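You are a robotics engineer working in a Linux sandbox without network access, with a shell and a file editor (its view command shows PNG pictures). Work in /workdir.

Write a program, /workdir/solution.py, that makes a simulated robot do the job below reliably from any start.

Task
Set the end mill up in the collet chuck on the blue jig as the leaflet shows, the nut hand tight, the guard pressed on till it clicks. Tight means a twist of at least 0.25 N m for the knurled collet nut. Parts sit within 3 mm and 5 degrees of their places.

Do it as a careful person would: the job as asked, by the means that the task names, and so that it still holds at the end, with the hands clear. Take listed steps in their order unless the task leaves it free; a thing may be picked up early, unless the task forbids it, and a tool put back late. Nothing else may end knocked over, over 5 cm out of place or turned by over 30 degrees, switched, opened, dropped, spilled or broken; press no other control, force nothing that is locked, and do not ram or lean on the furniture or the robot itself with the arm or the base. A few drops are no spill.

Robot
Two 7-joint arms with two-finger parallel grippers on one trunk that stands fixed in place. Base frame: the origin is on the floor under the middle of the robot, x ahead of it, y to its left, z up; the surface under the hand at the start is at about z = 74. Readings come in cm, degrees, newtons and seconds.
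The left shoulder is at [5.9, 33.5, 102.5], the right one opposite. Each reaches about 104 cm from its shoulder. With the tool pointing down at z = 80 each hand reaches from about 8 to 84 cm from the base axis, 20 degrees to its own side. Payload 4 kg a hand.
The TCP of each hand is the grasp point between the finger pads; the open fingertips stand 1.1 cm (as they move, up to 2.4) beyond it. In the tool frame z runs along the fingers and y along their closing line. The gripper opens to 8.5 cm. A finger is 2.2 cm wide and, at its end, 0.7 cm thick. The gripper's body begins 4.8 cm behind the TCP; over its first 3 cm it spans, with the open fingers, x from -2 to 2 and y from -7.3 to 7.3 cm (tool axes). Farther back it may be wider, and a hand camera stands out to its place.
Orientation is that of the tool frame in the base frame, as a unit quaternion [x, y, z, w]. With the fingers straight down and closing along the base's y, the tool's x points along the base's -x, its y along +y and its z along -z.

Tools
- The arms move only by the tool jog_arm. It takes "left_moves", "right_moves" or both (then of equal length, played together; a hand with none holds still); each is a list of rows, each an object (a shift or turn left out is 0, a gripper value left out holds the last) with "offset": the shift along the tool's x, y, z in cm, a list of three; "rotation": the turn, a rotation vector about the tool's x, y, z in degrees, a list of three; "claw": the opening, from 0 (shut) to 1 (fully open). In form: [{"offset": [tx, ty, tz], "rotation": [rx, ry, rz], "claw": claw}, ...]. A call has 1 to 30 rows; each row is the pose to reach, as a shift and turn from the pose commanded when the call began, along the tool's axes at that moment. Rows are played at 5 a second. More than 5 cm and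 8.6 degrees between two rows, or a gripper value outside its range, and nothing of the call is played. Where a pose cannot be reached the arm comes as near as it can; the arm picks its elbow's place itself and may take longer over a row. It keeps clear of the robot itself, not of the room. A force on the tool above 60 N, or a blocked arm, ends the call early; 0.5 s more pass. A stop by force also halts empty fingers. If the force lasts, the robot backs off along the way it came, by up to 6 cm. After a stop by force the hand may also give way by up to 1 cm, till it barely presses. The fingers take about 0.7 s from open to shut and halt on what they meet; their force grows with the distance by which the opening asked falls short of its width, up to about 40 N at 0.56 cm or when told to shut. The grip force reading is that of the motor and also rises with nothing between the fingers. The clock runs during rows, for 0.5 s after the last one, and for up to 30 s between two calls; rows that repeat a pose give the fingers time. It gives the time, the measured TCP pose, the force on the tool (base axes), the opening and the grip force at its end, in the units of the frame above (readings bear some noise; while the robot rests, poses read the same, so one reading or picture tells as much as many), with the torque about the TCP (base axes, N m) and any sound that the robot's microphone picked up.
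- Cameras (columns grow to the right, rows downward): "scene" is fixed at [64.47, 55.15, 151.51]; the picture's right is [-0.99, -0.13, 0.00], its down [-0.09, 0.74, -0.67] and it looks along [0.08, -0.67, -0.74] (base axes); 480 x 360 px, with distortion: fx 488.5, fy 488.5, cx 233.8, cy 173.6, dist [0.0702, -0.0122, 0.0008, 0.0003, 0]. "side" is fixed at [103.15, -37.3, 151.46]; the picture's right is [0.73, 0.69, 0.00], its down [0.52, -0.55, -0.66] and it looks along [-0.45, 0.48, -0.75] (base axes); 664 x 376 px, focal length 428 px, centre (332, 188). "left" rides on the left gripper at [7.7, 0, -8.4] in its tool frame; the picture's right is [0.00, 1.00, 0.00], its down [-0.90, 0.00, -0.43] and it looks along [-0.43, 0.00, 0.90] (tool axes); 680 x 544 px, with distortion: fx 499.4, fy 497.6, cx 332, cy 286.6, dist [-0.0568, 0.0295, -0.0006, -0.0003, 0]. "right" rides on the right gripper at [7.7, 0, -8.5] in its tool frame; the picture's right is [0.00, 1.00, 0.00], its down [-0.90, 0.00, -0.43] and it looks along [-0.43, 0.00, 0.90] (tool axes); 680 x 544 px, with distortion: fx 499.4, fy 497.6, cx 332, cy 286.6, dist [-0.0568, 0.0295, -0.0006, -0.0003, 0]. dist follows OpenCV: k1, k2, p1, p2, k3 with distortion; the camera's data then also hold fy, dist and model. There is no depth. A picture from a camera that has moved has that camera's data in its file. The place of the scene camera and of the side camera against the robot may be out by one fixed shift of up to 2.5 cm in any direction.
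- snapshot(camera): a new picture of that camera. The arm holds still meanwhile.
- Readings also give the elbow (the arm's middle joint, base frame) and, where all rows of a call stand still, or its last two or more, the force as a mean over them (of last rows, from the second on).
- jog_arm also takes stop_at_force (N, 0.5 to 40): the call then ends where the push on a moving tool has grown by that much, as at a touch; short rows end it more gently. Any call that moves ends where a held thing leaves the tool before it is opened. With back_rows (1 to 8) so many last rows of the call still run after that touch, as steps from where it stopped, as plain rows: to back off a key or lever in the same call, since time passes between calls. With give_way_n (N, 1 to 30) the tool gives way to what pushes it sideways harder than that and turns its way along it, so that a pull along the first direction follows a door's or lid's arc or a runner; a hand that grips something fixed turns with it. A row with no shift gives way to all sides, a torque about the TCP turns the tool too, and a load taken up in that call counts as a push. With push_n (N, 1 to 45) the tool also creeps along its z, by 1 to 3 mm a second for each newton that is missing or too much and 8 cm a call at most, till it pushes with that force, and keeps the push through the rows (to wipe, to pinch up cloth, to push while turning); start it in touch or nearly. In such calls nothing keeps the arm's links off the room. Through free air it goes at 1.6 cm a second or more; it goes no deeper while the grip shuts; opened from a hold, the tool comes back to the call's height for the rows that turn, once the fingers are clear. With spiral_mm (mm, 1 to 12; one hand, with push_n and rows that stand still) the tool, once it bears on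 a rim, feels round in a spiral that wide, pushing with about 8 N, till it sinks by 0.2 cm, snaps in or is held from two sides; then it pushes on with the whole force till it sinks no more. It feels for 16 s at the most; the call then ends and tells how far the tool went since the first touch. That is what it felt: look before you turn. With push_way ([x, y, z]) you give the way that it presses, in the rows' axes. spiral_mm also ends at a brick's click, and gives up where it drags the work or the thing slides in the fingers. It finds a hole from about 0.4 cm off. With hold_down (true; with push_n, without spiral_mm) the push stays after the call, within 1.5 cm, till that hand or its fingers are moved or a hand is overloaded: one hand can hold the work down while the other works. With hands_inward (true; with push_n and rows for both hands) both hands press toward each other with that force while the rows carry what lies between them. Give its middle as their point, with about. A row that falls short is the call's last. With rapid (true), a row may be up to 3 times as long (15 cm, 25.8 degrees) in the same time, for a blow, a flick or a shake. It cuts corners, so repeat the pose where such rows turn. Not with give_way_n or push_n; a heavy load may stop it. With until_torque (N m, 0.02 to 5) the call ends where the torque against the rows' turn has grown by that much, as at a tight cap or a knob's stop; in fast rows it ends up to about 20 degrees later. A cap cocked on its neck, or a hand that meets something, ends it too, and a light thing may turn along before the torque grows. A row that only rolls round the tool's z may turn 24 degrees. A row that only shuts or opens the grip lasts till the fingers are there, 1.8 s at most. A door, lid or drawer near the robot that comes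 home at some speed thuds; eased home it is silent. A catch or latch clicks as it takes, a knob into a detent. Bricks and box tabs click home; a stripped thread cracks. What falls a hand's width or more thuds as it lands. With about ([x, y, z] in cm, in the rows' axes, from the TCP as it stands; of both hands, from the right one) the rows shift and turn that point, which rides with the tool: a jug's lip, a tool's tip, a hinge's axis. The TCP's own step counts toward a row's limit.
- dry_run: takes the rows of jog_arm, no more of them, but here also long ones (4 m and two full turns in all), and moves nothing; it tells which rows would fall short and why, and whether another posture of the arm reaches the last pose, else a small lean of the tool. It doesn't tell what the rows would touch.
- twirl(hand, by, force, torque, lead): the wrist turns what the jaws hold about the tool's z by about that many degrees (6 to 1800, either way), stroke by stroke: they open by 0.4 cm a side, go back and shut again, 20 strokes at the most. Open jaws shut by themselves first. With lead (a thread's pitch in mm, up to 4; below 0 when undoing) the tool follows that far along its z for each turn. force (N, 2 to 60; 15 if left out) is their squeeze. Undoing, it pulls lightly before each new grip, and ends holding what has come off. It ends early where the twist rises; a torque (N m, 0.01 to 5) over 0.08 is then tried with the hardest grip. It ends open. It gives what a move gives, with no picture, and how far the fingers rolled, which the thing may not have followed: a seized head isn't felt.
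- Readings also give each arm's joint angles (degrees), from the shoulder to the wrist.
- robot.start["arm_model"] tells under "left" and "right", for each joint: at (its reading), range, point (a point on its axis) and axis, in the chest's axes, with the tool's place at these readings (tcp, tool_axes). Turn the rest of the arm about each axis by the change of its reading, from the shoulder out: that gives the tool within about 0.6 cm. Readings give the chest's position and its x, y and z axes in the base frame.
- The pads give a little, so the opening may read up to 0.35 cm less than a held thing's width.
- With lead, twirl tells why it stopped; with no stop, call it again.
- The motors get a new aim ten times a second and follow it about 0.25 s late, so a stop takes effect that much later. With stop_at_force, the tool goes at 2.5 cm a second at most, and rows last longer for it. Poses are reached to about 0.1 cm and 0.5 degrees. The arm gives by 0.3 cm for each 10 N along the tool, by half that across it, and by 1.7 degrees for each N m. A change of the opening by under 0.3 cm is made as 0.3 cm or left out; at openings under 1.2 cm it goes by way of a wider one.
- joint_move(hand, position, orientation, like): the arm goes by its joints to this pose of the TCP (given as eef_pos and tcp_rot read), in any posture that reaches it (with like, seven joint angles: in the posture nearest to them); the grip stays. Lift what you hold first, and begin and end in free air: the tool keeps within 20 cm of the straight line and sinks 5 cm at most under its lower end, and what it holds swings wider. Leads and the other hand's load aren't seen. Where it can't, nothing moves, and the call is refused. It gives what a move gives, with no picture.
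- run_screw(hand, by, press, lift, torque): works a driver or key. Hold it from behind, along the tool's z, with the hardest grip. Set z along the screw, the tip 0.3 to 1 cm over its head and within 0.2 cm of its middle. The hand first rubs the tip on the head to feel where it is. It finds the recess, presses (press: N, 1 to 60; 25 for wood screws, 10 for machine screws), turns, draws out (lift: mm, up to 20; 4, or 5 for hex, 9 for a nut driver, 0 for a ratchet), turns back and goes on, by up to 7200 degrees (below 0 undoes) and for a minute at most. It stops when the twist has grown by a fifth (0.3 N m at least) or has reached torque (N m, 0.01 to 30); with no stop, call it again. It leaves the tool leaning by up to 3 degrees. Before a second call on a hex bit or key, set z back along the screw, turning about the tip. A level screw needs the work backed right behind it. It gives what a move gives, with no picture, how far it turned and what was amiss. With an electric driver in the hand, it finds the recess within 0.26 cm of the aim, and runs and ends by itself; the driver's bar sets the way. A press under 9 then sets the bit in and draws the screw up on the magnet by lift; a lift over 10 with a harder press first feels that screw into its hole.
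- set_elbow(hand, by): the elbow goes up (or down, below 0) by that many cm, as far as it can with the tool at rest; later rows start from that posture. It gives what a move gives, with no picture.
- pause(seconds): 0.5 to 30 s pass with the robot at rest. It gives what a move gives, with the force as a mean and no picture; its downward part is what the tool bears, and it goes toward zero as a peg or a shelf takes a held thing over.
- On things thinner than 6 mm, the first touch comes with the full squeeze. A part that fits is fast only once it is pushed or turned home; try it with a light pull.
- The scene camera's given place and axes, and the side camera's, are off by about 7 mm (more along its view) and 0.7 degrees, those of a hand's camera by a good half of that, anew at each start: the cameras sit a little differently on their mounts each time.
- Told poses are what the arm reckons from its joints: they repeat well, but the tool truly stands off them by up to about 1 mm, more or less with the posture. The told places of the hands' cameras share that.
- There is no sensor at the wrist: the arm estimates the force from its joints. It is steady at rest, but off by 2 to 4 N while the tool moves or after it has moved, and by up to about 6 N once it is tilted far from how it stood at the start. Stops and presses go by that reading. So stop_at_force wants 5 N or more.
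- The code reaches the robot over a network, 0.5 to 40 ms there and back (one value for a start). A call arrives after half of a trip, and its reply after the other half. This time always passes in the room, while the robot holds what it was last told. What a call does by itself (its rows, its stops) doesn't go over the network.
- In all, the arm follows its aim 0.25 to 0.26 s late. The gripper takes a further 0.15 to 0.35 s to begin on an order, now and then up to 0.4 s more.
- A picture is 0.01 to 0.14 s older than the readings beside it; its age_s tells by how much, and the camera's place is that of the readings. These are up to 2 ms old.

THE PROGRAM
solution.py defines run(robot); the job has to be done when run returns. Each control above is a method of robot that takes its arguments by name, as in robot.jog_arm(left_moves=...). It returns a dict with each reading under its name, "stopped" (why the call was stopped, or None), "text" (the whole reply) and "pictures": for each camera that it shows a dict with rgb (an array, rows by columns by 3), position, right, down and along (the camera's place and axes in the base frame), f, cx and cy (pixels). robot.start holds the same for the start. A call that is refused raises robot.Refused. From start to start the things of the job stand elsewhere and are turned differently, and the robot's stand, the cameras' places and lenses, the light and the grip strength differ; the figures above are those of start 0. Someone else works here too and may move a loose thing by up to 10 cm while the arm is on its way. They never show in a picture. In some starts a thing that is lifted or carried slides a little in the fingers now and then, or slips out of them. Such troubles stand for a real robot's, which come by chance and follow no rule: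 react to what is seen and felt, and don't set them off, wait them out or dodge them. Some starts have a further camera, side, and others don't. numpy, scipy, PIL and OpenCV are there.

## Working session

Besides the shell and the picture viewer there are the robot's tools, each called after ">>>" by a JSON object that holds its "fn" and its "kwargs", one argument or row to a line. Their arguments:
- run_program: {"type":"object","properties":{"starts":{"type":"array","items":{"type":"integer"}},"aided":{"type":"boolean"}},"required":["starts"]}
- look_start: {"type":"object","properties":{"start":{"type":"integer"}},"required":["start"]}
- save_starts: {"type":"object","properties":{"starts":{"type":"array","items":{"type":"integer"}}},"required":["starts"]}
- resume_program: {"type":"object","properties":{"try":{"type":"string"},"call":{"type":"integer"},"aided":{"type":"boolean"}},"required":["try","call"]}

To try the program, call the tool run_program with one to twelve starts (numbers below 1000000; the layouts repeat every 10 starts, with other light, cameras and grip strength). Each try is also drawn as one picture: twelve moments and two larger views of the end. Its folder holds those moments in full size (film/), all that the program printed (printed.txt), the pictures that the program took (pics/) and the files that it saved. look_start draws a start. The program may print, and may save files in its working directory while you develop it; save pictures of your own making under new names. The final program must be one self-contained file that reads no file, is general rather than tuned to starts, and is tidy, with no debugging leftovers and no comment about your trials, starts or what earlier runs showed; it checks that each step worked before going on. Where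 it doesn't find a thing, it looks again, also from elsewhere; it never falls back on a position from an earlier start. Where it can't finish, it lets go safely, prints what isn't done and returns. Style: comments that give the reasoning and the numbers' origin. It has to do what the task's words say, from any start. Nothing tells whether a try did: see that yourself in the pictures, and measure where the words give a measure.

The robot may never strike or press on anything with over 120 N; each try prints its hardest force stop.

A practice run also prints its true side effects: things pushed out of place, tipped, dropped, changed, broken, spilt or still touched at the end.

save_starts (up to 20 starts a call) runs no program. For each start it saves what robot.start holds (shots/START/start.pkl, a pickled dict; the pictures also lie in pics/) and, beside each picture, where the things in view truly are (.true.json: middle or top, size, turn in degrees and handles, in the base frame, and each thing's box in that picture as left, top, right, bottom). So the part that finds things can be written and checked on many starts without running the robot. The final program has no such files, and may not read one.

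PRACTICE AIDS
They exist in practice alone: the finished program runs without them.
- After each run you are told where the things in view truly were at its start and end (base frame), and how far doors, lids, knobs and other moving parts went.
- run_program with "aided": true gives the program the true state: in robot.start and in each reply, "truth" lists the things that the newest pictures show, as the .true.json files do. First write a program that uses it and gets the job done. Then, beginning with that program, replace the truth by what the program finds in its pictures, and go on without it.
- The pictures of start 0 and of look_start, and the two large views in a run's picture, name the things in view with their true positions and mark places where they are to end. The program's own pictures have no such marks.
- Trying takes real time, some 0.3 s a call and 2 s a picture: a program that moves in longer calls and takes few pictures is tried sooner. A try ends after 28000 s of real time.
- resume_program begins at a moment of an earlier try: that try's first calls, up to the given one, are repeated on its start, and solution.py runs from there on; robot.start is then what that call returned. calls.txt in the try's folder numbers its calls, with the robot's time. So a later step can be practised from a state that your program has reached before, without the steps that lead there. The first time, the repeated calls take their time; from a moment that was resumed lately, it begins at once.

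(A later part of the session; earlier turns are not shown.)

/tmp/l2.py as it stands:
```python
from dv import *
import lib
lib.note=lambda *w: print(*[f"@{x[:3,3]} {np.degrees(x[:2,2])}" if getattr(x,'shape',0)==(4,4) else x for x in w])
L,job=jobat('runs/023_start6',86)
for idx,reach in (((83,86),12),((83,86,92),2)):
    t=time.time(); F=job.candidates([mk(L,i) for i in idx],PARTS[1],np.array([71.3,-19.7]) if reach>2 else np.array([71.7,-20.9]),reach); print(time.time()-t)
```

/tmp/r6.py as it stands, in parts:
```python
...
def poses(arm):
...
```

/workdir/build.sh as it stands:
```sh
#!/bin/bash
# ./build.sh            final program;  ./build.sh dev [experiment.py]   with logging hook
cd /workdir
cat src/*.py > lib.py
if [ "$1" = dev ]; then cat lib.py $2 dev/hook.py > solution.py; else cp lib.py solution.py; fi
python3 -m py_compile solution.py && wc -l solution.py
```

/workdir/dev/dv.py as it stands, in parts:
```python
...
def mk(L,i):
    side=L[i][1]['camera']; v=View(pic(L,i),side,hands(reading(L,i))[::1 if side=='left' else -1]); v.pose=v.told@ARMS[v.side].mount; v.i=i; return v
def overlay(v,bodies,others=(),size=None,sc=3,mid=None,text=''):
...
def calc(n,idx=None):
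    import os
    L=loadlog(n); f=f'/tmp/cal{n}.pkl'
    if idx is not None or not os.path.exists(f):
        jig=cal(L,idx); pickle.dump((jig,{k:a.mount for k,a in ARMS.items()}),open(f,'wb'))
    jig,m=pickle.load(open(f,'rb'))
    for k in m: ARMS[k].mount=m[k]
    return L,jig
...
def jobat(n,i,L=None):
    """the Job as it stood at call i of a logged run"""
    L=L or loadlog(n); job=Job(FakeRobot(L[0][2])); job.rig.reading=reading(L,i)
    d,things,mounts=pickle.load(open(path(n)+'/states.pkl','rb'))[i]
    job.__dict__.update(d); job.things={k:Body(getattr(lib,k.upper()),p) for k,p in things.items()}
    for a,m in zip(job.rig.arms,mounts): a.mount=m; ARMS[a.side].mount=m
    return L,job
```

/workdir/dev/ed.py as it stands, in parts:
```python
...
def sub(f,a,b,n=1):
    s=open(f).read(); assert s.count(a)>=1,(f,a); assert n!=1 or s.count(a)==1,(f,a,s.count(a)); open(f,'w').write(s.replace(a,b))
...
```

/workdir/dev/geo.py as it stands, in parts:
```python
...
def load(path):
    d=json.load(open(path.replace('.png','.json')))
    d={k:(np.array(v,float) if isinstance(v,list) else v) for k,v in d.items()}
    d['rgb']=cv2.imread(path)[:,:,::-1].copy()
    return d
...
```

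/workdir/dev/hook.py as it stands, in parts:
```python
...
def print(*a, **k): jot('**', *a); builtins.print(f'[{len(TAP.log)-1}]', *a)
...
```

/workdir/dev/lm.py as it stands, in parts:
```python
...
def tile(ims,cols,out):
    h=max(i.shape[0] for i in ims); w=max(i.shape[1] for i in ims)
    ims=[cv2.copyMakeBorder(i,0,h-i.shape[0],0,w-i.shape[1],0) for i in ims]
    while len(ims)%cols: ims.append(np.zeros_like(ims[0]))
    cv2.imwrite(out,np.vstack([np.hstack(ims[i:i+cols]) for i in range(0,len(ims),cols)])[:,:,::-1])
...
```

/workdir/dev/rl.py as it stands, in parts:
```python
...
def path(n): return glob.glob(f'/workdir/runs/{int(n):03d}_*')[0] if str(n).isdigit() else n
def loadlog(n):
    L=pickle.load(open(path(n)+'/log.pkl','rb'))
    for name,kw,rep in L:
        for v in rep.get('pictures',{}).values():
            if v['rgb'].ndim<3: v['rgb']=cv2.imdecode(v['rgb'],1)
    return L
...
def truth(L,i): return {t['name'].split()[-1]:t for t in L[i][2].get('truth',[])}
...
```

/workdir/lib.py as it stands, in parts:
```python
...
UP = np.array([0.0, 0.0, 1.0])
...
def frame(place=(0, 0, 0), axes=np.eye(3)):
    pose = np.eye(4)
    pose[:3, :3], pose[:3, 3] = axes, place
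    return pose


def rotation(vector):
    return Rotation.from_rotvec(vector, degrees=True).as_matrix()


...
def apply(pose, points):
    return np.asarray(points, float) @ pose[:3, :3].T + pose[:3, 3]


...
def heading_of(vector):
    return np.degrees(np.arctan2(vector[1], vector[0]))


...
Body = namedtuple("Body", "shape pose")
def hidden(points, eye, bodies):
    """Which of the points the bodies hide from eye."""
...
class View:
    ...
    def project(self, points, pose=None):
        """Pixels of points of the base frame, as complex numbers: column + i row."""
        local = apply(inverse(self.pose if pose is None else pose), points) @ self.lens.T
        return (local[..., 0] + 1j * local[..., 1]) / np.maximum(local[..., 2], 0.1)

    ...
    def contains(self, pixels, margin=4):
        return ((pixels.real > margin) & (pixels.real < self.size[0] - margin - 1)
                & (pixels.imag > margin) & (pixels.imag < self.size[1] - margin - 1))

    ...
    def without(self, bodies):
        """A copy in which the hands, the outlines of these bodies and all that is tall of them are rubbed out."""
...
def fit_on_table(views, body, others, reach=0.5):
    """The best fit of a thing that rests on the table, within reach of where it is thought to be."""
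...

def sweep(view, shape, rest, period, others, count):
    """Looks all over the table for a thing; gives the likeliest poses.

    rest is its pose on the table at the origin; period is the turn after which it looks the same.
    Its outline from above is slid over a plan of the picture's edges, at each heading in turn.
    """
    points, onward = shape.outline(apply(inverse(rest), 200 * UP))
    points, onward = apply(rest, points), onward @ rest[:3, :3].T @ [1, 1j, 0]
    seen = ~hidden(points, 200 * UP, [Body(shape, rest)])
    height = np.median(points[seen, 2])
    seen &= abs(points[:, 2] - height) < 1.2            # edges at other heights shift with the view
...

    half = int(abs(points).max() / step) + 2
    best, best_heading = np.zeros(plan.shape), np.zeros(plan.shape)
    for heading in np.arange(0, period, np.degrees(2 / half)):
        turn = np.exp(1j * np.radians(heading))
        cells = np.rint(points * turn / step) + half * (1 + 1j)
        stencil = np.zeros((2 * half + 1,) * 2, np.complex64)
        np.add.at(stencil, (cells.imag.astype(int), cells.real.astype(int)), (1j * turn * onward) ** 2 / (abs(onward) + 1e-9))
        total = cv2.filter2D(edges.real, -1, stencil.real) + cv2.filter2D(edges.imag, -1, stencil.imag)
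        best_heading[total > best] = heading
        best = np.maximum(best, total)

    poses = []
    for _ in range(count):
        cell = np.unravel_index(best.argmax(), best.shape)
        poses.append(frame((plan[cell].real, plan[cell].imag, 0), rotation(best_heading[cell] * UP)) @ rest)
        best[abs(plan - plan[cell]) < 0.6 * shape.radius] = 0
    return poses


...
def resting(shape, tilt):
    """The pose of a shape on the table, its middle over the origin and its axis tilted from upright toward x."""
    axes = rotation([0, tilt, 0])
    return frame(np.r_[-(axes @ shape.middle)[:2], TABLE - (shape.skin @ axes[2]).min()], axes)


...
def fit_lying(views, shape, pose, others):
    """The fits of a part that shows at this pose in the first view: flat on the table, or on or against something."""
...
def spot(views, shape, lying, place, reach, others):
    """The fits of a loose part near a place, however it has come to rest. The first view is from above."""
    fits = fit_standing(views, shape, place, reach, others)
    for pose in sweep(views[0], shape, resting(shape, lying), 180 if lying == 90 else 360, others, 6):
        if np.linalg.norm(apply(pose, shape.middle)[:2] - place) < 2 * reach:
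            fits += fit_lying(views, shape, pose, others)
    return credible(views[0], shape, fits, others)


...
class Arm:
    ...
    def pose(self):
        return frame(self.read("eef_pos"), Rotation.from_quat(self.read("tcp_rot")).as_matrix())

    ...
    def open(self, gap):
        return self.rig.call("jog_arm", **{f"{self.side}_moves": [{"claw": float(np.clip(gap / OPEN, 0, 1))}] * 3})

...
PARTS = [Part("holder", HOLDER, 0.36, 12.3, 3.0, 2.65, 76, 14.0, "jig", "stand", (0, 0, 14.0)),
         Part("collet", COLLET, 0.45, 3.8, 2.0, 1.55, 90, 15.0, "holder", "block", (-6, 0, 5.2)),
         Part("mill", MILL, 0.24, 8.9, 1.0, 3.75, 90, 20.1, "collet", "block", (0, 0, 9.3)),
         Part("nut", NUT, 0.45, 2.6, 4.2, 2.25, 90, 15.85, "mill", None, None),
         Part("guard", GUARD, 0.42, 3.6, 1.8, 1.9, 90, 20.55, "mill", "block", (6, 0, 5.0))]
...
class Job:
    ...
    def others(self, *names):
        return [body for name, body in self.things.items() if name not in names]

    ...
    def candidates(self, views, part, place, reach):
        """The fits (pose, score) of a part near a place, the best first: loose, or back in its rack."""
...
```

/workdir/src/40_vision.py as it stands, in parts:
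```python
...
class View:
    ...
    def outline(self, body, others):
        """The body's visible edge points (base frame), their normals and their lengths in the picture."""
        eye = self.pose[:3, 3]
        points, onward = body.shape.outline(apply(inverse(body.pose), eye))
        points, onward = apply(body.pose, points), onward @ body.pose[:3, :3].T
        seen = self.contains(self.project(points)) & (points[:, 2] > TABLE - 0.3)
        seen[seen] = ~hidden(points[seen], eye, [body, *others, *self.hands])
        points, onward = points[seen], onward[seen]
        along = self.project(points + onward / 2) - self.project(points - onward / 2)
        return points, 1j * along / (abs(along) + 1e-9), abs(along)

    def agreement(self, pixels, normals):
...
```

View /tmp/a.png

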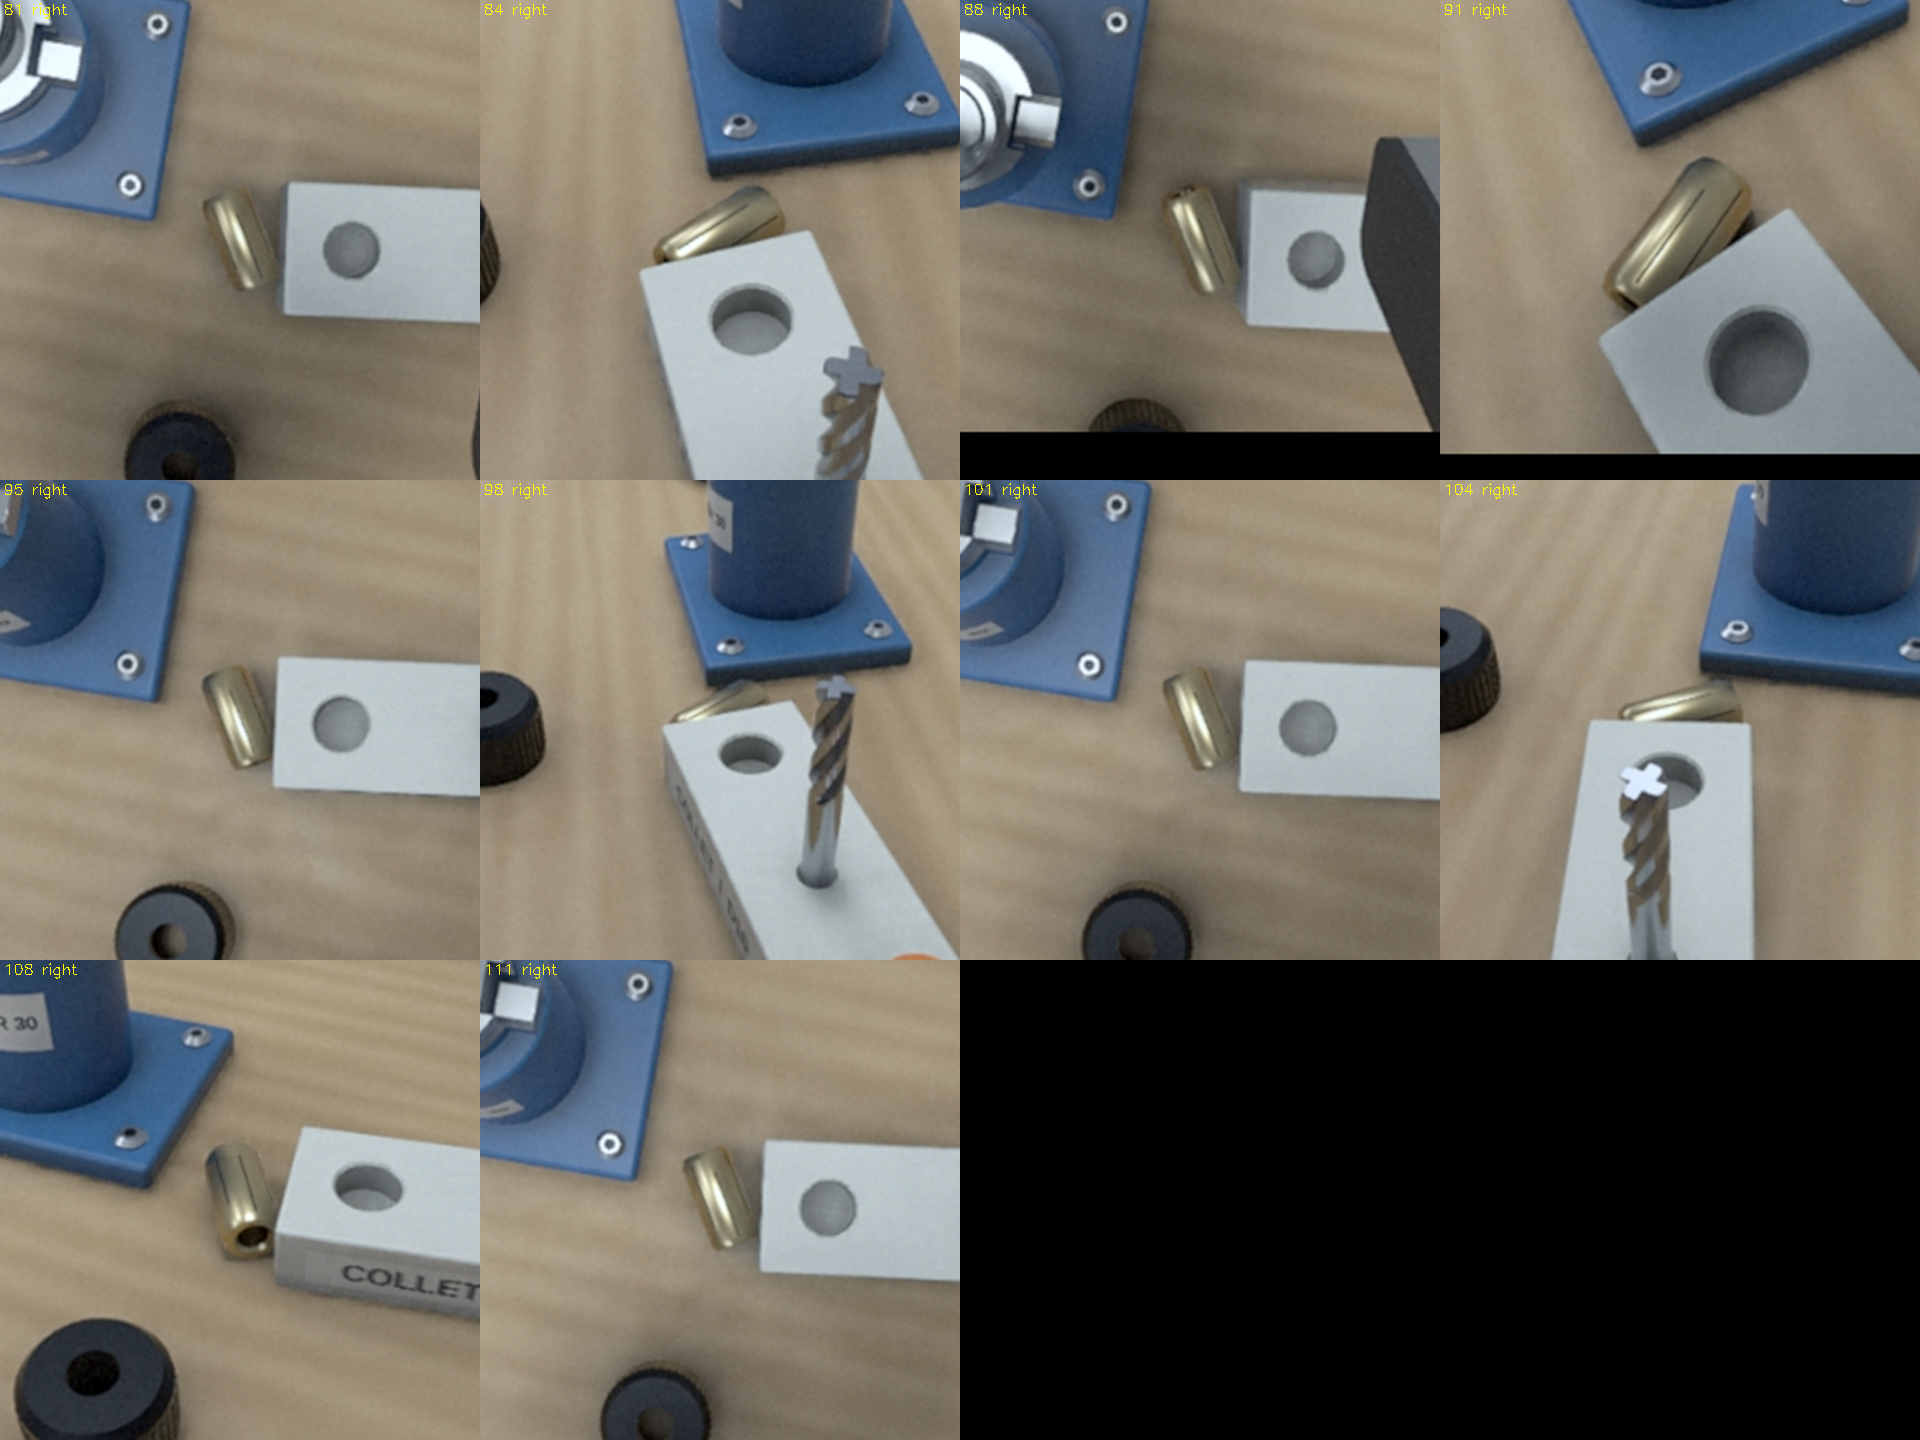

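```bash
cd /workdir && cat /tmp/l1.py; cat > /tmp/l4.py <<'E'
from dv import *
import lib
L,job=jobat('runs/026_start20',81)
P=PARTS[1]
for i in (81,88,95,101,111):
    v=mk(L,i); others=job.others()
    t=time.time(); F=sweep(v,P.shape,resting(P.shape,90),180,others,14)
    print(i,round(time.time()-t,2))
    for p in F:
        q,s=fit_on_table([v.without(others)],Body(P.shape,p),[])
        print('   ',apply(p,P.shape.middle).round(1),round(heading_of(p[:3,2])),round(s,2))
v=mk(L,81); w=v.without(job.others())
im=np.hstack([v.rgb,np.repeat((abs(w.edginess)*255)[...,None],3,2)]).astype(np.uint8)
cv2.imwrite('/tmp/a.png',im[...,::-1])
E
./py /tmp/l4.py
```

```text
from dv import *
ims=[]
cases=[(19,0,(54,64,68)),(19,1,(90,100,104)),(19,2,(123,133,137)),(19,3,(163,173,178)),(21,1,(60,71,77)),(21,4,(101,112,118)),(21,4,(101,104,109)),(21,2,(143,154,160))]
for n,k,idx in cases:
    L,jig=calc(n); part=PARTS[k]; V=[mk(L,i) for i in idx]; t=time.time()
    st=pickle.load(open(path(n)+'/states.pkl','rb'))[idx[0]][1] if n>19 else dict(jig=jig,stand=frame((74.9,21.15,74),rotation([0,0,29.1])),block=frame((69.25,-17.6,73.95),rotation([0,0,-82.8])))
    st['nut']=frame((59.6,-6.45,76.6))
    if n==19 and k<2: st['mill']=frame((69.3,-17.55,83.3))
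    if n==19: st['guard']=frame((70.0,-23.5,79))
    O=[Body(getattr(lib,kk.upper()),p) for kk,p in st.items() if kk!=part.name]
    c=np.array(truth(L,idx[0])[part.name]['centre']); print(n,part.name,c,truth(L,idx[0])[part.name]['tilt'])
    F=spot(V[:2],part.shape,76 if k==0 else 90,c[:2]+(3,-2),10,O); print('  t',round(time.time()-t,1))
    for p,s in F[:4]: print('   ',apply(p,part.shape.middle),p[:3,2],round(s,2))
    F=spot(V,part.shape,76 if k==0 else 90,apply(F[0][0],part.shape.middle)[:2],2,O); print('  t',round(time.time()-t,1))
    for p,s in F[:3]: print('   =>',apply(p,part.shape.middle),p[:3,2],round(s,2),round(scores(V,Body(part.shape,flipped(part.shape,p)),O)[0],2),np.round([flutes(V,p),flutes(V,flipped(part.shape,p))],1) if k==2 else '')
81 0.89
    [ 92.6 -17.9  75. ] 54 0.25
    [ 88.7 -17.6  75. ] 169 0.14
    [90.4 -9.6 75. ] 157 0.11
    [90.8 -7.7 75. ] 18 0.11
    [ 90.9 -10.8  75. ] 78 0.64
    [ 93.8 -18.3  75. ] 66 0.36
    [ 68.8 -10.8  75. ] 90 0.37
    [ 93.7 -19.9  75. ] 66 0.3
    [ 95.9 -19.4  75. ] 60 0.36
    [ 92.8 -11.5  75. ] 78 0.49
    [73.  16.9 75. ] 121 0.24
    [ 89.3 -14.7  75. ] 175 0.08
    [ 93.9 -10.8  75. ] 169 0.2
    [70.9 -2.7 75. ] 0 0.39
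88 0.78
    [96.1 -4.5 75. ] 72 0.58
    [94.4 -7.9 75. ] 66 0.5
    [93.3  3.2 75. ] 84 0.45
    [95.8 -8.4 75. ] 72 0.44
    [98.6 -5.1 75. ] 169 0.27
    [97.3 -0.9 75. ] 84 0.43
    [94.7 -0.4 75. ] 84 0.43
    [91.6 -6.9 75. ] 163 0.2
    [ 94.1 -16.5  75. ] 133 0.33
    [95.  -3.4 75. ] 163 0.3
    [ 95.2 -13.   75. ] 66 0.43
    [ 97.9 -13.9  75. ] 72 0.52
    [ 92.5 -20.3  75. ] 54 0.26
    [ 90.5 -10.8  75. ] 72 0.54
95 0.78
    [59.6 -5.9 75. ] 30 0.41
    [ 89.2 -18.3  75. ] 169 0.31
    [71.7 -2.7 75. ] 72 0.13
    [74.7 -2.7 75. ] 103 0.19
    [50.6 -4.2 75. ] 169 0.21
    [ 70.5 -24.7  75. ] 96 0.24
    [71.7 -6.3 75. ] 90 0.18
    [68.7 -7.3 75. ] 30 0.48
    [ 68.7 -10.7  75. ] 115 0.36
    [76.  -2.6 75. ] 109 0.26
    [68.  -8.7 75. ] 115 0.21
    [ 88.5 -17.3  75. ] 78 0.64
    [ 69.8 -11.6  75. ] 169 0.38
    [ 89.6 -16.5  75. ] 78 0.67
101 0.83
    [ 88.8 -17.5  75. ] 169 0.13
    [ 91.8 -17.1  75. ] 78 0.62
    [ 92.4 -18.3  75. ] 163 0.24
    [ 89.1 -16.2  75. ] 169 0.03
    [67.8 -8.8 75. ] 109 0.31
    [ 68.1 -11.7  75. ] 6 0.42
    [70.8 -2.7 75. ] 0 0.34
    [73. 17. 75.] 121 0.35
    [ 89.7 -13.8  75. ] 163 0.11
    [74.3 16.6 75. ] 30 0.31
    [ 69.6 -11.8  75. ] 169 0.37
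    [49.7  2.1 75. ] 78 0.21
    [69.9 -1.8 75. ] 90 0.27
    [ 68.9 -10.8  75. ] 90 0.23
111 0.92
    [ 88.8 -17.5  75. ] 169 0.14
    [ 91.8 -17.2  75. ] 72 0.6
    [67.9 -8.8 75. ] 109 0.31
    [ 89.1 -16.2  75. ] 169 0.04
    [ 92.4 -18.4  75. ] 163 0.23
    [ 89.4 -14.8  75. ] 175 0.1
    [70.8 -2.7 75. ] 0 0.33
    [ 89.7 -13.5  75. ] 163 0.11
    [73.  16.9 75. ] 121 0.39
    [ 68.1 -11.8  75. ] 6 0.37
    [74.3 16.5 75. ] 30 0.31
    [ 69.6 -11.3  75. ] 24 0.34
    [49.7  1.8 75. ] 78 0.21
    [68.5 -7.3 75. ] 30 0.33
```

View /tmp/a.png

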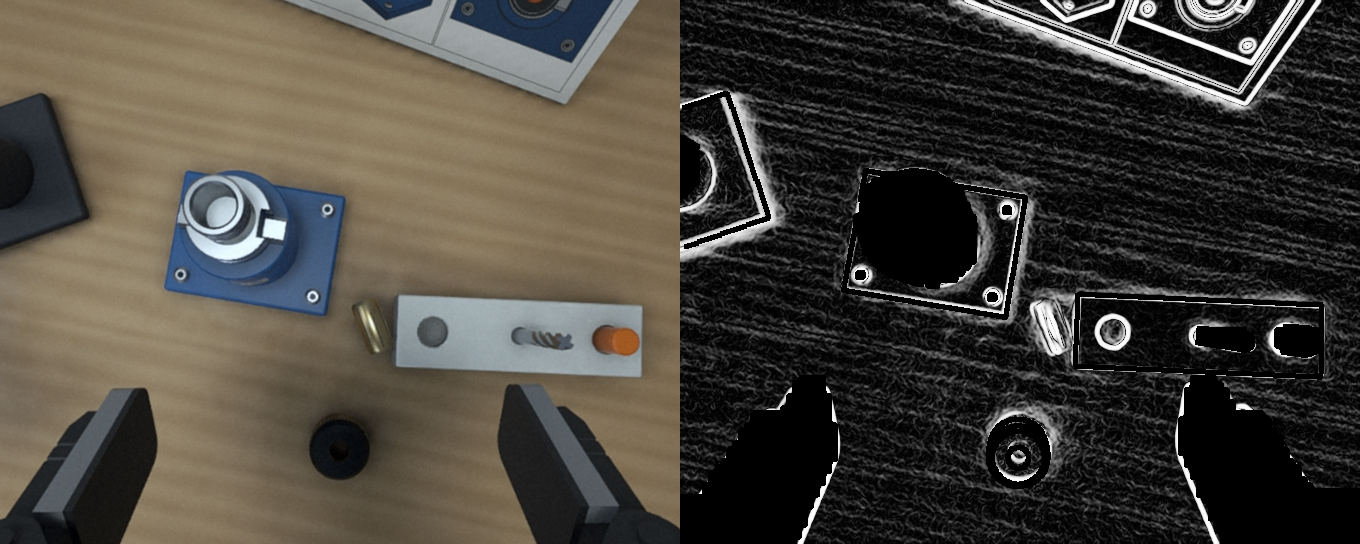

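```bash
cd /workdir && cat dev/ed.py
cat > /tmp/e.py <<'E'
from ed import *
sub(V,'''def sweep(view, shape, rest, period, others, count):
    """Looks all over the table for a thing; gives the likeliest poses.
''','''def sweep(view, shape, rest, period, others, count, place=(0, 0), reach=np.inf):
    """Looks over the table, or over what is within reach of a place, for a thing; gives the likeliest poses.
''')
sub(V,'''        total = cv2.filter2D(''','''        stencil /= np.maximum(abs(stencil) / step, 1)   # rings seen edge-on cover each other; they count once
        total = cv2.filter2D(''')
sub(V,'''    poses = []
    for _ in range(count):
''','''    poses = []
    best[abs(plan - complex(*place)) > reach] = 0
    while len(poses) < count and best.any():
''')
sub(V,'''others, 6):
        if np.linalg.norm(apply(pose, shape.middle)[:2] - place) < 2 * reach:
            fits += fit_lying(views, shape, pose, others)
''','''others, 6, place, 1.5 * reach):
        fits += fit_lying(views, shape, pose, others)
''')
E
./py /tmp/e.py; ./build.sh
cat > /tmp/l5.py <<'E'
# rank of the true pose in the sweep over logged top views
from dv import *
import lib
def others_for(n,L,i,part):
    if isinstance(n,str): return jobat(n,i,L)[1].others(part.name)
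    _,jig=calc(n)
    st=pickle.load(open(path(n)+'/states.pkl','rb'))[i][1] if n>19 else dict(jig=jig,stand=frame((74.9,21.15,74),rotation([0,0,29.1])),block=frame((69.25,-17.6,73.95),rotation([0,0,-82.8])))
    st['nut']=frame((59.6,-6.45,76.6))
    if n==19 and part.name in('holder','collet'): st['mill']=frame((69.3,-17.55,83.3))
    if n==19: st['guard']=frame((70.0,-23.5,79))
    return [Body(getattr(lib,kk.upper()),p) for kk,p in st.items() if kk!=part.name]
cases=[(19,0,range(54,69)),(19,1,range(90,105)),(21,1,range(60,78)),(21,4,range(101,119)),(21,2,range(143,161)),('runs/026_start20',1,range(80,260)),('runs/023_start6',1,range(82,100))]
for n,k,idx in cases:
    L=loadlog(n); part=PARTS[k]; out=[]
    for i in idx:
        if L[i][0]!='snapshot': continue
        O=others_for(n,L,i,part); v=mk(L,i)
        if v.pose[2,2]>-0.93: continue
        T=truth(L,i)
        if part.name not in T: continue
        c=np.array(T[part.name]['centre'])
        if not v.contains(v.project(c),25) or hidden(c[None]+UP*.5,v.pose[:3,3],v.hands)[0]: continue
        F=sweep(v,part.shape,resting(part.shape,part.lying),180 if k else 360,O,20,c[:2]+(3,-2),18)
        d=[np.linalg.norm(apply(p,part.shape.middle)[:2]-c[:2]) for p in F]
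        out.append((i,next((r for r,x in enumerate(d) if x<1),None)))
    print(n,part.name,out)
E
./py /tmp/l5.py
```

```text
T,V,A,J,H,S=['/workdir/src/'+f for f in ('30_things.py','40_vision.py','50_arm.py','60_job.py','10_head.py','20_shapes.py')]
def sub(f,a,b,n=1):
    s=open(f).read(); assert s.count(a)>=1,(f,a); assert n!=1 or s.count(a)==1,(f,a,s.count(a)); open(f,'w').write(s.replace(a,b))
def cut(f,a,b,new):
    s=open(f).read(); i=s.index(a); j=s.index(b,i) if b else len(s); open(f,'w').write(s[:i]+new+s[j:])
1513 solution.py
19 holder [(54, 0), (56, 0)]
19 collet [(90, 0), (92, 0)]
21 collet [(60, 0)]
21 guard [(101, 0)]
21 mill [(143, 0)]
runs/026_start20 collet [(81, 0), (88, 0), (95, 0), (101, 0), (111, 0), (121, 0), (127, 0), (137, 0), (146, 0), (152, 0), (162, 0), (178, 0), (188, 0), (204, 0), (252, 0)]
runs/023_start6 collet [(83, 0), (89, 0), (95, 1)]
```

```bash
cd /workdir && cat > /tmp/l6.py <<'E'
from dv import *
import lib
lib.note=lambda *w: print('   ',*[f"@{x[:3,3]} {np.degrees(x[:2,2])}" if getattr(x,'shape',0)==(4,4) else (round(x,2) if isinstance(x,float) else x) for x in w])
L,job=jobat('runs/026_start20',81)
P=PARTS[1]
for idx,place,reach in (((81,84),(70.4,-3.9),12),((88,91),(78,0),12),((101,104,108),(68.5,-7.4),2),((111,114,118),(68.5,-7.4),2),((127,130,134),(68.5,-7.4),2),((152,155,159),(68.5,-7.4),2),((178,181,185),(69,-12.3),2)):
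    print(idx,[L[i][0] for i in idx]); t=time.time(); F=job.candidates([mk(L,i) for i in idx],P,np.array(place),reach); print(time.time()-t)
V=[mk(L,i) for i in (101,104,108)]; F=job.candidates(V,P,np.array((68.5,-7.4)),2)
tile([overlay(v,[Body(P.shape,F[0][0])],job.others()) for v in V],3,'/tmp/a.png')
E
./py /tmp/l6.py; ./py /tmp/l1.py; ./py /tmp/l2.py
```

```text
(81, 84) ['snapshot', 'snapshot']
    collet candidate 0.47 [68.55 -7.39 74.98] [ 0.86  0.51 -0.  ]
    collet candidate 0.43 [ 68.08 -11.3   77.68] [0.99 0.11 0.06]
    collet candidate 0.42 [68.55 -7.39 74.97] [ 0.84  0.53 -0.07]
13.51590633392334
(88, 91) ['snapshot', 'snapshot']
    collet candidate 0.55 [68.52 -7.44 74.96] [0.86 0.51 0.  ]
    collet candidate 0.51 [68.54 -7.41 74.92] [0.87 0.5  0.04]
    collet candidate 0.33 [93.48  3.1  75.01] [0.18 0.98 0.  ]
10.154301404953003
(101, 104, 108) ['snapshot', 'snapshot', 'snapshot']
    collet candidate 0.45 [68.54 -7.45 75.03] [ 0.86  0.51 -0.  ]
    collet candidate 0.41 [68.53 -7.45 75.04] [ 0.86  0.51 -0.01]
    collet candidate 0.38 [68.8  -8.11 75.46] [0.95 0.24 0.18]
8.75384783744812
(111, 114, 118) ['snapshot', 'snapshot', 'snapshot']
    collet candidate 0.47 [68.54 -7.45 75.03] [ 0.86  0.51 -0.  ]
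    collet candidate 0.43 [68.62 -7.44 74.87] [ 0.86  0.51 -0.02]
    collet candidate 0.29 [68.8  -8.2  75.01] [ 0.96  0.3  -0.  ]
10.639072895050049
(127, 130, 134) ['snapshot', 'snapshot', 'snapshot']
    collet candidate 0.43 [68.57 -7.44 74.99] [ 0.86  0.51 -0.  ]
    collet candidate 0.43 [68.63 -7.43 74.85] [ 0.86  0.51 -0.02]
    collet candidate 0.36 [68.81 -7.72 75.16] [0.92 0.38 0.12]
10.644462585449219
(152, 155, 159) ['snapshot', 'snapshot', 'snapshot']
    collet candidate 0.46 [68.56 -7.44 75.03] [ 0.86  0.51 -0.  ]
    collet candidate 0.45 [68.64 -7.42 74.96] [0.85 0.52 0.02]
    collet candidate 0.18 [ 68.45 -10.2   77.59] [-0.29  0.96 -0.01]
7.213238954544067
(178, 181, 185) ['snapshot', 'snapshot', 'snapshot']
    collet candidate 0.21 [ 68.68 -11.56  78.44] [0. 0. 1.]
    collet candidate 0.21 [ 68.68 -11.55  78.44] [-0. -0. -1.]
    collet candidate 0.11 [ 68.75 -11.5   77.21] [-0.01  0.02  1.  ]
13.492076873779297
    collet candidate 0.45 [68.54 -7.45 75.03] [ 0.86  0.51 -0.  ]
    collet candidate 0.41 [68.53 -7.45 75.04] [ 0.86  0.51 -0.01]
    collet candidate 0.38 [68.8  -8.11 75.46] [0.95 0.24 0.18]
19 holder [61.8 12.1 76. ] 76
  t 6.5
    [61.74 12.09 75.94] [-0.03 -0.97  0.24] 0.5
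    [61.84  8.65 80.13] [ 0. -0. -1.] 0.1
    [60.86  9.67 80.19] [0. 0. 1.] 0.09
  t 9.5
   => [61.73 12.1  75.96] [-0.02 -0.97  0.24] 0.48 -0.03 
   => [62.21 14.26 80.15] [-0. -0.  1.] 0.04 -0.02 
   => [63.43 14.12 80.13] [-0.  0. -1.] 0.02 -0.0 
19 collet [ 60.  -19.9  75. ] 90
  t 7.2
    [ 60.1  -20.05  74.94] [ 0.36  0.93 -0.  ] 0.63
    [ 59.45 -21.15  75.84] [-0. -0. -1.] 0.23
    [ 59.45 -21.15  75.84] [0. 0. 1.] 0.23
  t 9.8
   => [ 60.04 -20.08  75.03] [ 0.36  0.93 -0.  ] 0.66 0.66 
   => [ 60.04 -20.08  75.03] [ 0.36  0.93 -0.  ] 0.66 0.66 
   => [ 60.58 -20.33  74.98] [0.56 0.83 0.  ] 0.41 0.41 
19 mill [ 59.1 -26.8  78.4] 0
  t 9.7
    [ 59.07 -26.99  78.45] [ 0. -0. -1.] 0.55
    [ 59.05 -27.01  78.45] [-0.  0.  1.] 0.55
    [ 66.97 -22.02  75.98] [-0.15  0.99  0.07] 0.47
    [ 66.79 -20.75  76.03] [-0.12  0.99 -0.03] 0.33
  t 12.2
   => [ 59.09 -26.97  78.47] [ 0. -0. -1.] 0.65 0.64 [-4.4 52.5]
   => [ 59.09 -26.97  78.46] [-0.  0.  1.] 0.64 0.65 [51.9 -4.4]
   => [ 58.86 -25.8   74.5 ] [-0.05  1.    0.  ] 0.2 0.18 [-25.9  39.9]
19 nut [56.8 -4.1 75.3] 180
  t 7.5
    [56.88 -4.25 75.17] [-0. -0. -1.] 0.84
    [57.   -4.18 75.38] [-0.  0.  1.] 0.73
    [ 60.13 -19.7   76.08] [-0.98  0.17 -0.  ] 0.34
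    [61.82  7.99 76.08] [-1.    0.07  0.  ] 0.33
  t 10.5
   => [56.83 -4.25 75.26] [ 0. -0. -1.] 0.86 0.6 
   => [56.98 -4.18 75.42] [0. 0. 1.] 0.7 0.59 
   => [57.2  -4.64 76.05] [0.8  0.61 0.  ] 0.2 0.14 
21 collet [64.   1.2 75. ] 90
  t 7.2
    [64.07  0.95 74.93] [-0.01  1.    0.  ] 0.61
    [70.11 -3.11 74.99] [1. 0. 0.] 0.38
    [ 67.54 -10.71  78.48] [ 0. -0. -1.] 0.22
    [ 67.54 -10.71  78.48] [-0.  0.  1.] 0.22
  t 12.6
   => [64.08  1.08 74.99] [-0.01  1.   -0.  ] 0.64 0.64 
   => [63.57  0.88 74.98] [-0.15  0.99  0.  ] 0.43 0.43 
   => [66.2   2.2  75.02] [ 0.99  0.11 -0.  ] 0.39 0.39 
21 guard [60.1  3.5 74.9] 90
  t 5.6
    [60.18  3.48 74.82] [ 0.01  1.   -0.  ] 0.69
    [63.7   0.83 74.88] [-0.05  1.    0.  ] 0.46
    [60.15  2.1  75.84] [ 0.  0. -1.] 0.42
    [60.13  2.22 75.8 ] [-0.  0.  1.] 0.4
  t 8.1
   => [60.17  3.52 74.82] [ 0.01  1.   -0.  ] 0.73 0.61 
   => [60.18  2.19 75.83] [ 0.  0. -1.] 0.35 0.31 
   => [60.18  2.29 75.82] [-0. -0.  1.] 0.3 0.35 
21 guard [60.1  3.5 74.9] 90
  t 5.8
    [60.05  3.54 74.8 ] [0. 1. 0.] 0.71
    [63.74  1.02 74.91] [-0.16  0.99 -0.  ] 0.4
    [60.08  4.56 75.79] [ 0.  0. -1.] 0.29
    [60.95  2.44 74.94] [-1. -0. -0.] 0.26
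  t 8.2
   => [60.06  3.49 74.79] [0. 1. 0.] 0.7 0.7 
   => [60.09  4.47 75.75] [-0.  0. -1.] 0.33 0.26 
   => [60.09  4.16 75.77] [ 0. -0.  1.] 0.3 0.24 
21 mill [55.2  6.2 74.5] 90
  t 7.3
    [55.31  6.13 74.44] [0. 1. 0.] 0.71
    [68.12 -0.28 75.46] [ 0.01  1.   -0.03] 0.49
    [68.15  1.89 75.34] [-0.    1.    0.01] 0.47
    [68.14 -0.77 75.42] [ 0.    1.   -0.01] 0.47
  t 9.7
   => [55.33  6.12 74.44] [-0.  1.  0.] 0.7 0.68 [-3.8 20.1]
   => [55.32  8.87 74.47] [-0.01  1.    0.  ] 0.47 0.46 [-2.3 24.1]
   => [55.33  4.33 74.47] [-0.  1. -0.] 0.43 0.42 [11.8 14.7]
collet candidate 0.6075251013219299 [ 71.65 -20.84  77.71] [ 0.13  0.96 -0.23]
collet candidate 0.5221926758660066 [ 71.67 -21.1   77.16] [-0.14 -0.81  0.56]
collet candidate 0.3219179812420897 [ 71.17 -20.94  77.78] [-0.18  0.96 -0.2 ]
9.512194871902466
collet candidate 0.6882874210665171 [ 71.7  -20.86  77.52] [ 0.16  0.94 -0.31]
collet candidate 0.591228200518054 [ 71.71 -20.85  77.33] [-0.16 -0.91  0.38]
collet candidate 0.43847945884314476 [ 72.05 -20.99  77.8 ] [ 0.42  0.89 -0.16]
13.515529870986938
```

View /tmp/a.png

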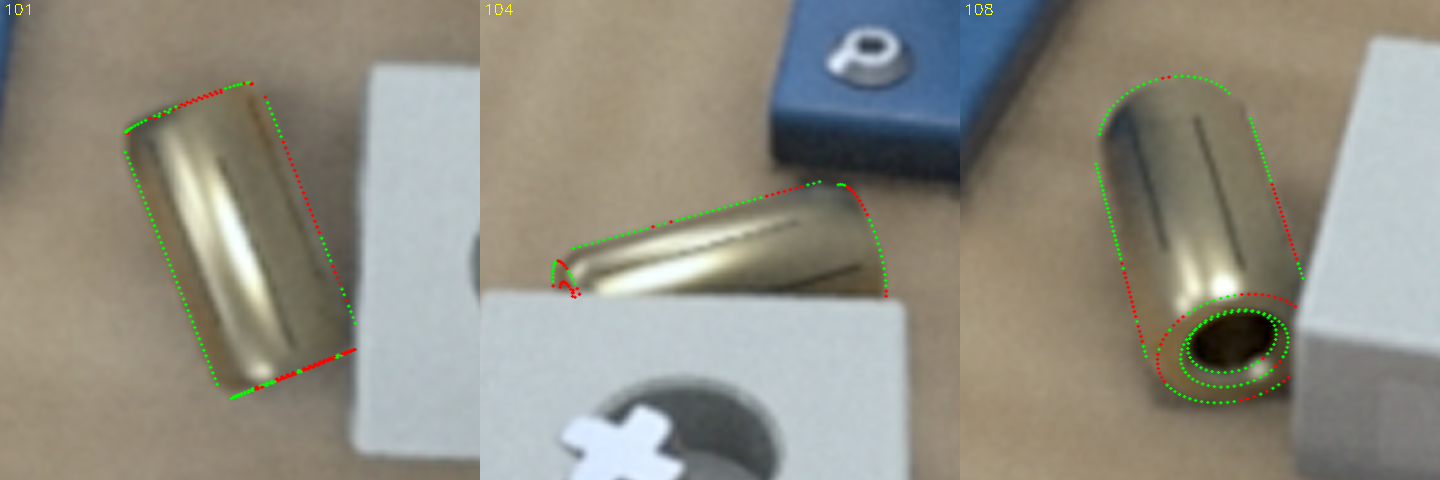

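```bash
cd /workdir && cat > /tmp/e.py <<'E'
from ed import *
sub(V,'''        return points, 1j * along / (abs(along) + 1e-9), abs(along)
''','''        # Rings seen edge-on cover each other; a square of 3 pixels holds 5 pixels of outline at most.
        _, square = np.unique(np.round(self.project(points) / 3), return_inverse=True)
        crowding = np.maximum(np.bincount(square, abs(along)) / 5, 1)[square]
        return points, 1j * along / (abs(along) + 1e-9), abs(along) / crowding
''')
E
cp src/40_vision.py /tmp/40_before.py; ./py /tmp/e.py; ./build.sh; ./py /tmp/l6.py; ./py /tmp/l1.py | grep -v '^    \['; ./py /tmp/l2.py
```

```text
1516 solution.py
(81, 84) ['snapshot', 'snapshot']
    collet candidate 0.5 [68.54 -7.4  74.99] [ 0.86  0.51 -0.  ]
    collet candidate 0.44 [68.54 -7.4  74.98] [ 0.85  0.52 -0.04]
    collet candidate 0.4 [69.63 -2.01 75.75] [-0.01  0.99 -0.16]
13.12588095664978
(88, 91) ['snapshot', 'snapshot']
    collet candidate 0.55 [68.52 -7.44 74.96] [0.86 0.51 0.  ]
    collet candidate 0.51 [68.54 -7.41 74.92] [0.87 0.5  0.04]
    collet candidate 0.3 [93.5   3.21 74.99] [0.21 0.98 0.  ]
8.132012128829956
(101, 104, 108) ['snapshot', 'snapshot', 'snapshot']
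    collet candidate 0.47 [68.54 -7.44 75.03] [ 0.86  0.51 -0.  ]
    collet candidate 0.43 [68.62 -7.45 74.84] [ 0.86  0.51 -0.03]
    collet candidate 0.33 [68.78 -8.23 74.99] [ 0.96  0.28 -0.  ]
7.403420448303223
(111, 114, 118) ['snapshot', 'snapshot', 'snapshot']
    collet candidate 0.48 [68.54 -7.45 75.04] [ 0.86  0.51 -0.  ]
    collet candidate 0.47 [68.63 -7.43 74.87] [ 0.86  0.51 -0.02]
    collet candidate 0.16 [68.64 -8.23 75.65] [0.74 0.22 0.64]
10.772617816925049
(127, 130, 134) ['snapshot', 'snapshot', 'snapshot']
    collet candidate 0.46 [68.55 -7.45 75.02] [ 0.86  0.51 -0.  ]
    collet candidate 0.46 [68.63 -7.43 74.85] [ 0.86  0.51 -0.02]
    collet candidate 0.22 [69.07 -8.4  75.88] [ 0.87  0.5  -0.02]
10.626145362854004
(152, 155, 159) ['snapshot', 'snapshot', 'snapshot']
    collet candidate 0.48 [68.56 -7.44 75.03] [ 0.86  0.52 -0.  ]
    collet candidate 0.44 [68.56 -7.44 75.04] [ 0.86  0.52 -0.  ]
    collet candidate 0.14 [67.03 -5.98 75.06] [0.88 0.48 0.  ]
10.25447154045105
(178, 181, 185) ['snapshot', 'snapshot', 'snapshot']
    collet candidate 0.21 [ 68.68 -11.55  78.44] [-0. -0. -1.]
    collet candidate 0.21 [ 68.68 -11.55  78.44] [0. 0. 1.]
    collet candidate 0.21 [ 68.59 -11.15  76.63] [-0.44  0.47  0.77]
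13.947295188903809
    collet candidate 0.47 [68.54 -7.44 75.03] [ 0.86  0.51 -0.  ]
    collet candidate 0.43 [68.62 -7.45 74.84] [ 0.86  0.51 -0.03]
    collet candidate 0.33 [68.78 -8.23 74.99] [ 0.96  0.28 -0.  ]
19 holder [61.8 12.1 76. ] 76
  t 6.3
  t 9.4
   => [61.73 12.1  75.96] [-0.02 -0.97  0.24] 0.47 -0.03 
   => [62.24 13.99 80.18] [-0. -0.  1.] 0.04 -0.02 
   => [63.43 14.15 80.14] [-0.  0. -1.] 0.02 -0.0 
19 collet [ 60.  -19.9  75. ] 90
  t 6.9
  t 9.5
   => [ 60.04 -20.08  75.03] [ 0.36  0.93 -0.  ] 0.66 0.66 
   => [ 60.04 -20.08  75.03] [ 0.36  0.93 -0.  ] 0.66 0.66 
   => [ 60.56 -20.37  75.  ] [0.57 0.82 0.  ] 0.42 0.42 
19 mill [ 59.1 -26.8  78.4] 0
  t 8.6
  t 10.9
   => [ 59.09 -26.97  78.47] [ 0. -0. -1.] 0.65 0.64 [-4.4 52.4]
   => [ 59.09 -26.97  78.46] [-0.  0.  1.] 0.65 0.65 [51.9 -4.4]
   => [ 58.86 -25.8   74.5 ] [-0.05  1.    0.  ] 0.2 0.19 [-25.7  39.9]
19 nut [56.8 -4.1 75.3] 180
  t 7.7
  t 10.8
   => [56.83 -4.25 75.26] [ 0. -0. -1.] 0.86 0.59 
   => [56.98 -4.18 75.42] [0. 0. 1.] 0.69 0.6 
   => [57.24 -4.71 76.07] [ 0.84  0.54 -0.  ] 0.2 0.13 
21 collet [64.   1.2 75. ] 90
  t 7.8
  t 13.1
   => [64.08  1.08 74.98] [-0.01  1.   -0.  ] 0.64 0.64 
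   => [63.57  0.88 74.98] [-0.15  0.99  0.  ] 0.42 0.42 
   => [66.2   2.22 75.02] [ 0.99  0.12 -0.  ] 0.34 0.34 
21 guard [60.1  3.5 74.9] 90
  t 5.2
  t 7.7
   => [60.17  3.52 74.82] [ 0.01  1.   -0.  ] 0.73 0.61 
   => [60.18  2.22 75.82] [ 0.  0. -1.] 0.33 0.31 
   => [60.18  2.28 75.82] [-0. -0.  1.] 0.32 0.33 
21 guard [60.1  3.5 74.9] 90
  t 5.9
  t 8.5
   => [60.06  3.49 74.79] [0. 1. 0.] 0.7 0.7 
   => [60.09  4.47 75.76] [-0.  0. -1.] 0.32 0.26 
   => [60.09  4.17 75.78] [ 0. -0.  1.] 0.3 0.24 
21 mill [55.2  6.2 74.5] 90
  t 8.7
  t 11.8
   => [55.33  6.12 74.44] [-0.  1.  0.] 0.7 0.68 [-4.  20.1]
   => [55.32  8.97 74.47] [-0.01  1.    0.  ] 0.46 0.45 [-2.7 25.9]
   => [55.33  4.33 74.47] [-0.  1. -0.] 0.43 0.42 [10.2 13.2]
collet candidate 0.6251800957620536 [ 71.66 -20.84  77.65] [ 0.13  0.96 -0.24]
collet candidate 0.510497196124459 [ 71.67 -21.1   77.14] [-0.14 -0.81  0.57]
collet candidate 0.360471723978254 [76.44 -2.63 74.99] [0.01 1.   0.  ]
14.137310266494751
collet candidate 0.6918972001698273 [ 71.7  -20.86  77.51] [ 0.16  0.94 -0.31]
collet candidate 0.5816890962201484 [ 71.7  -20.85  77.3 ] [-0.16 -0.91  0.39]
collet candidate 0.4465050630833598 [ 72.05 -20.97  77.79] [ 0.41  0.9  -0.16]
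16.41165804862976
```

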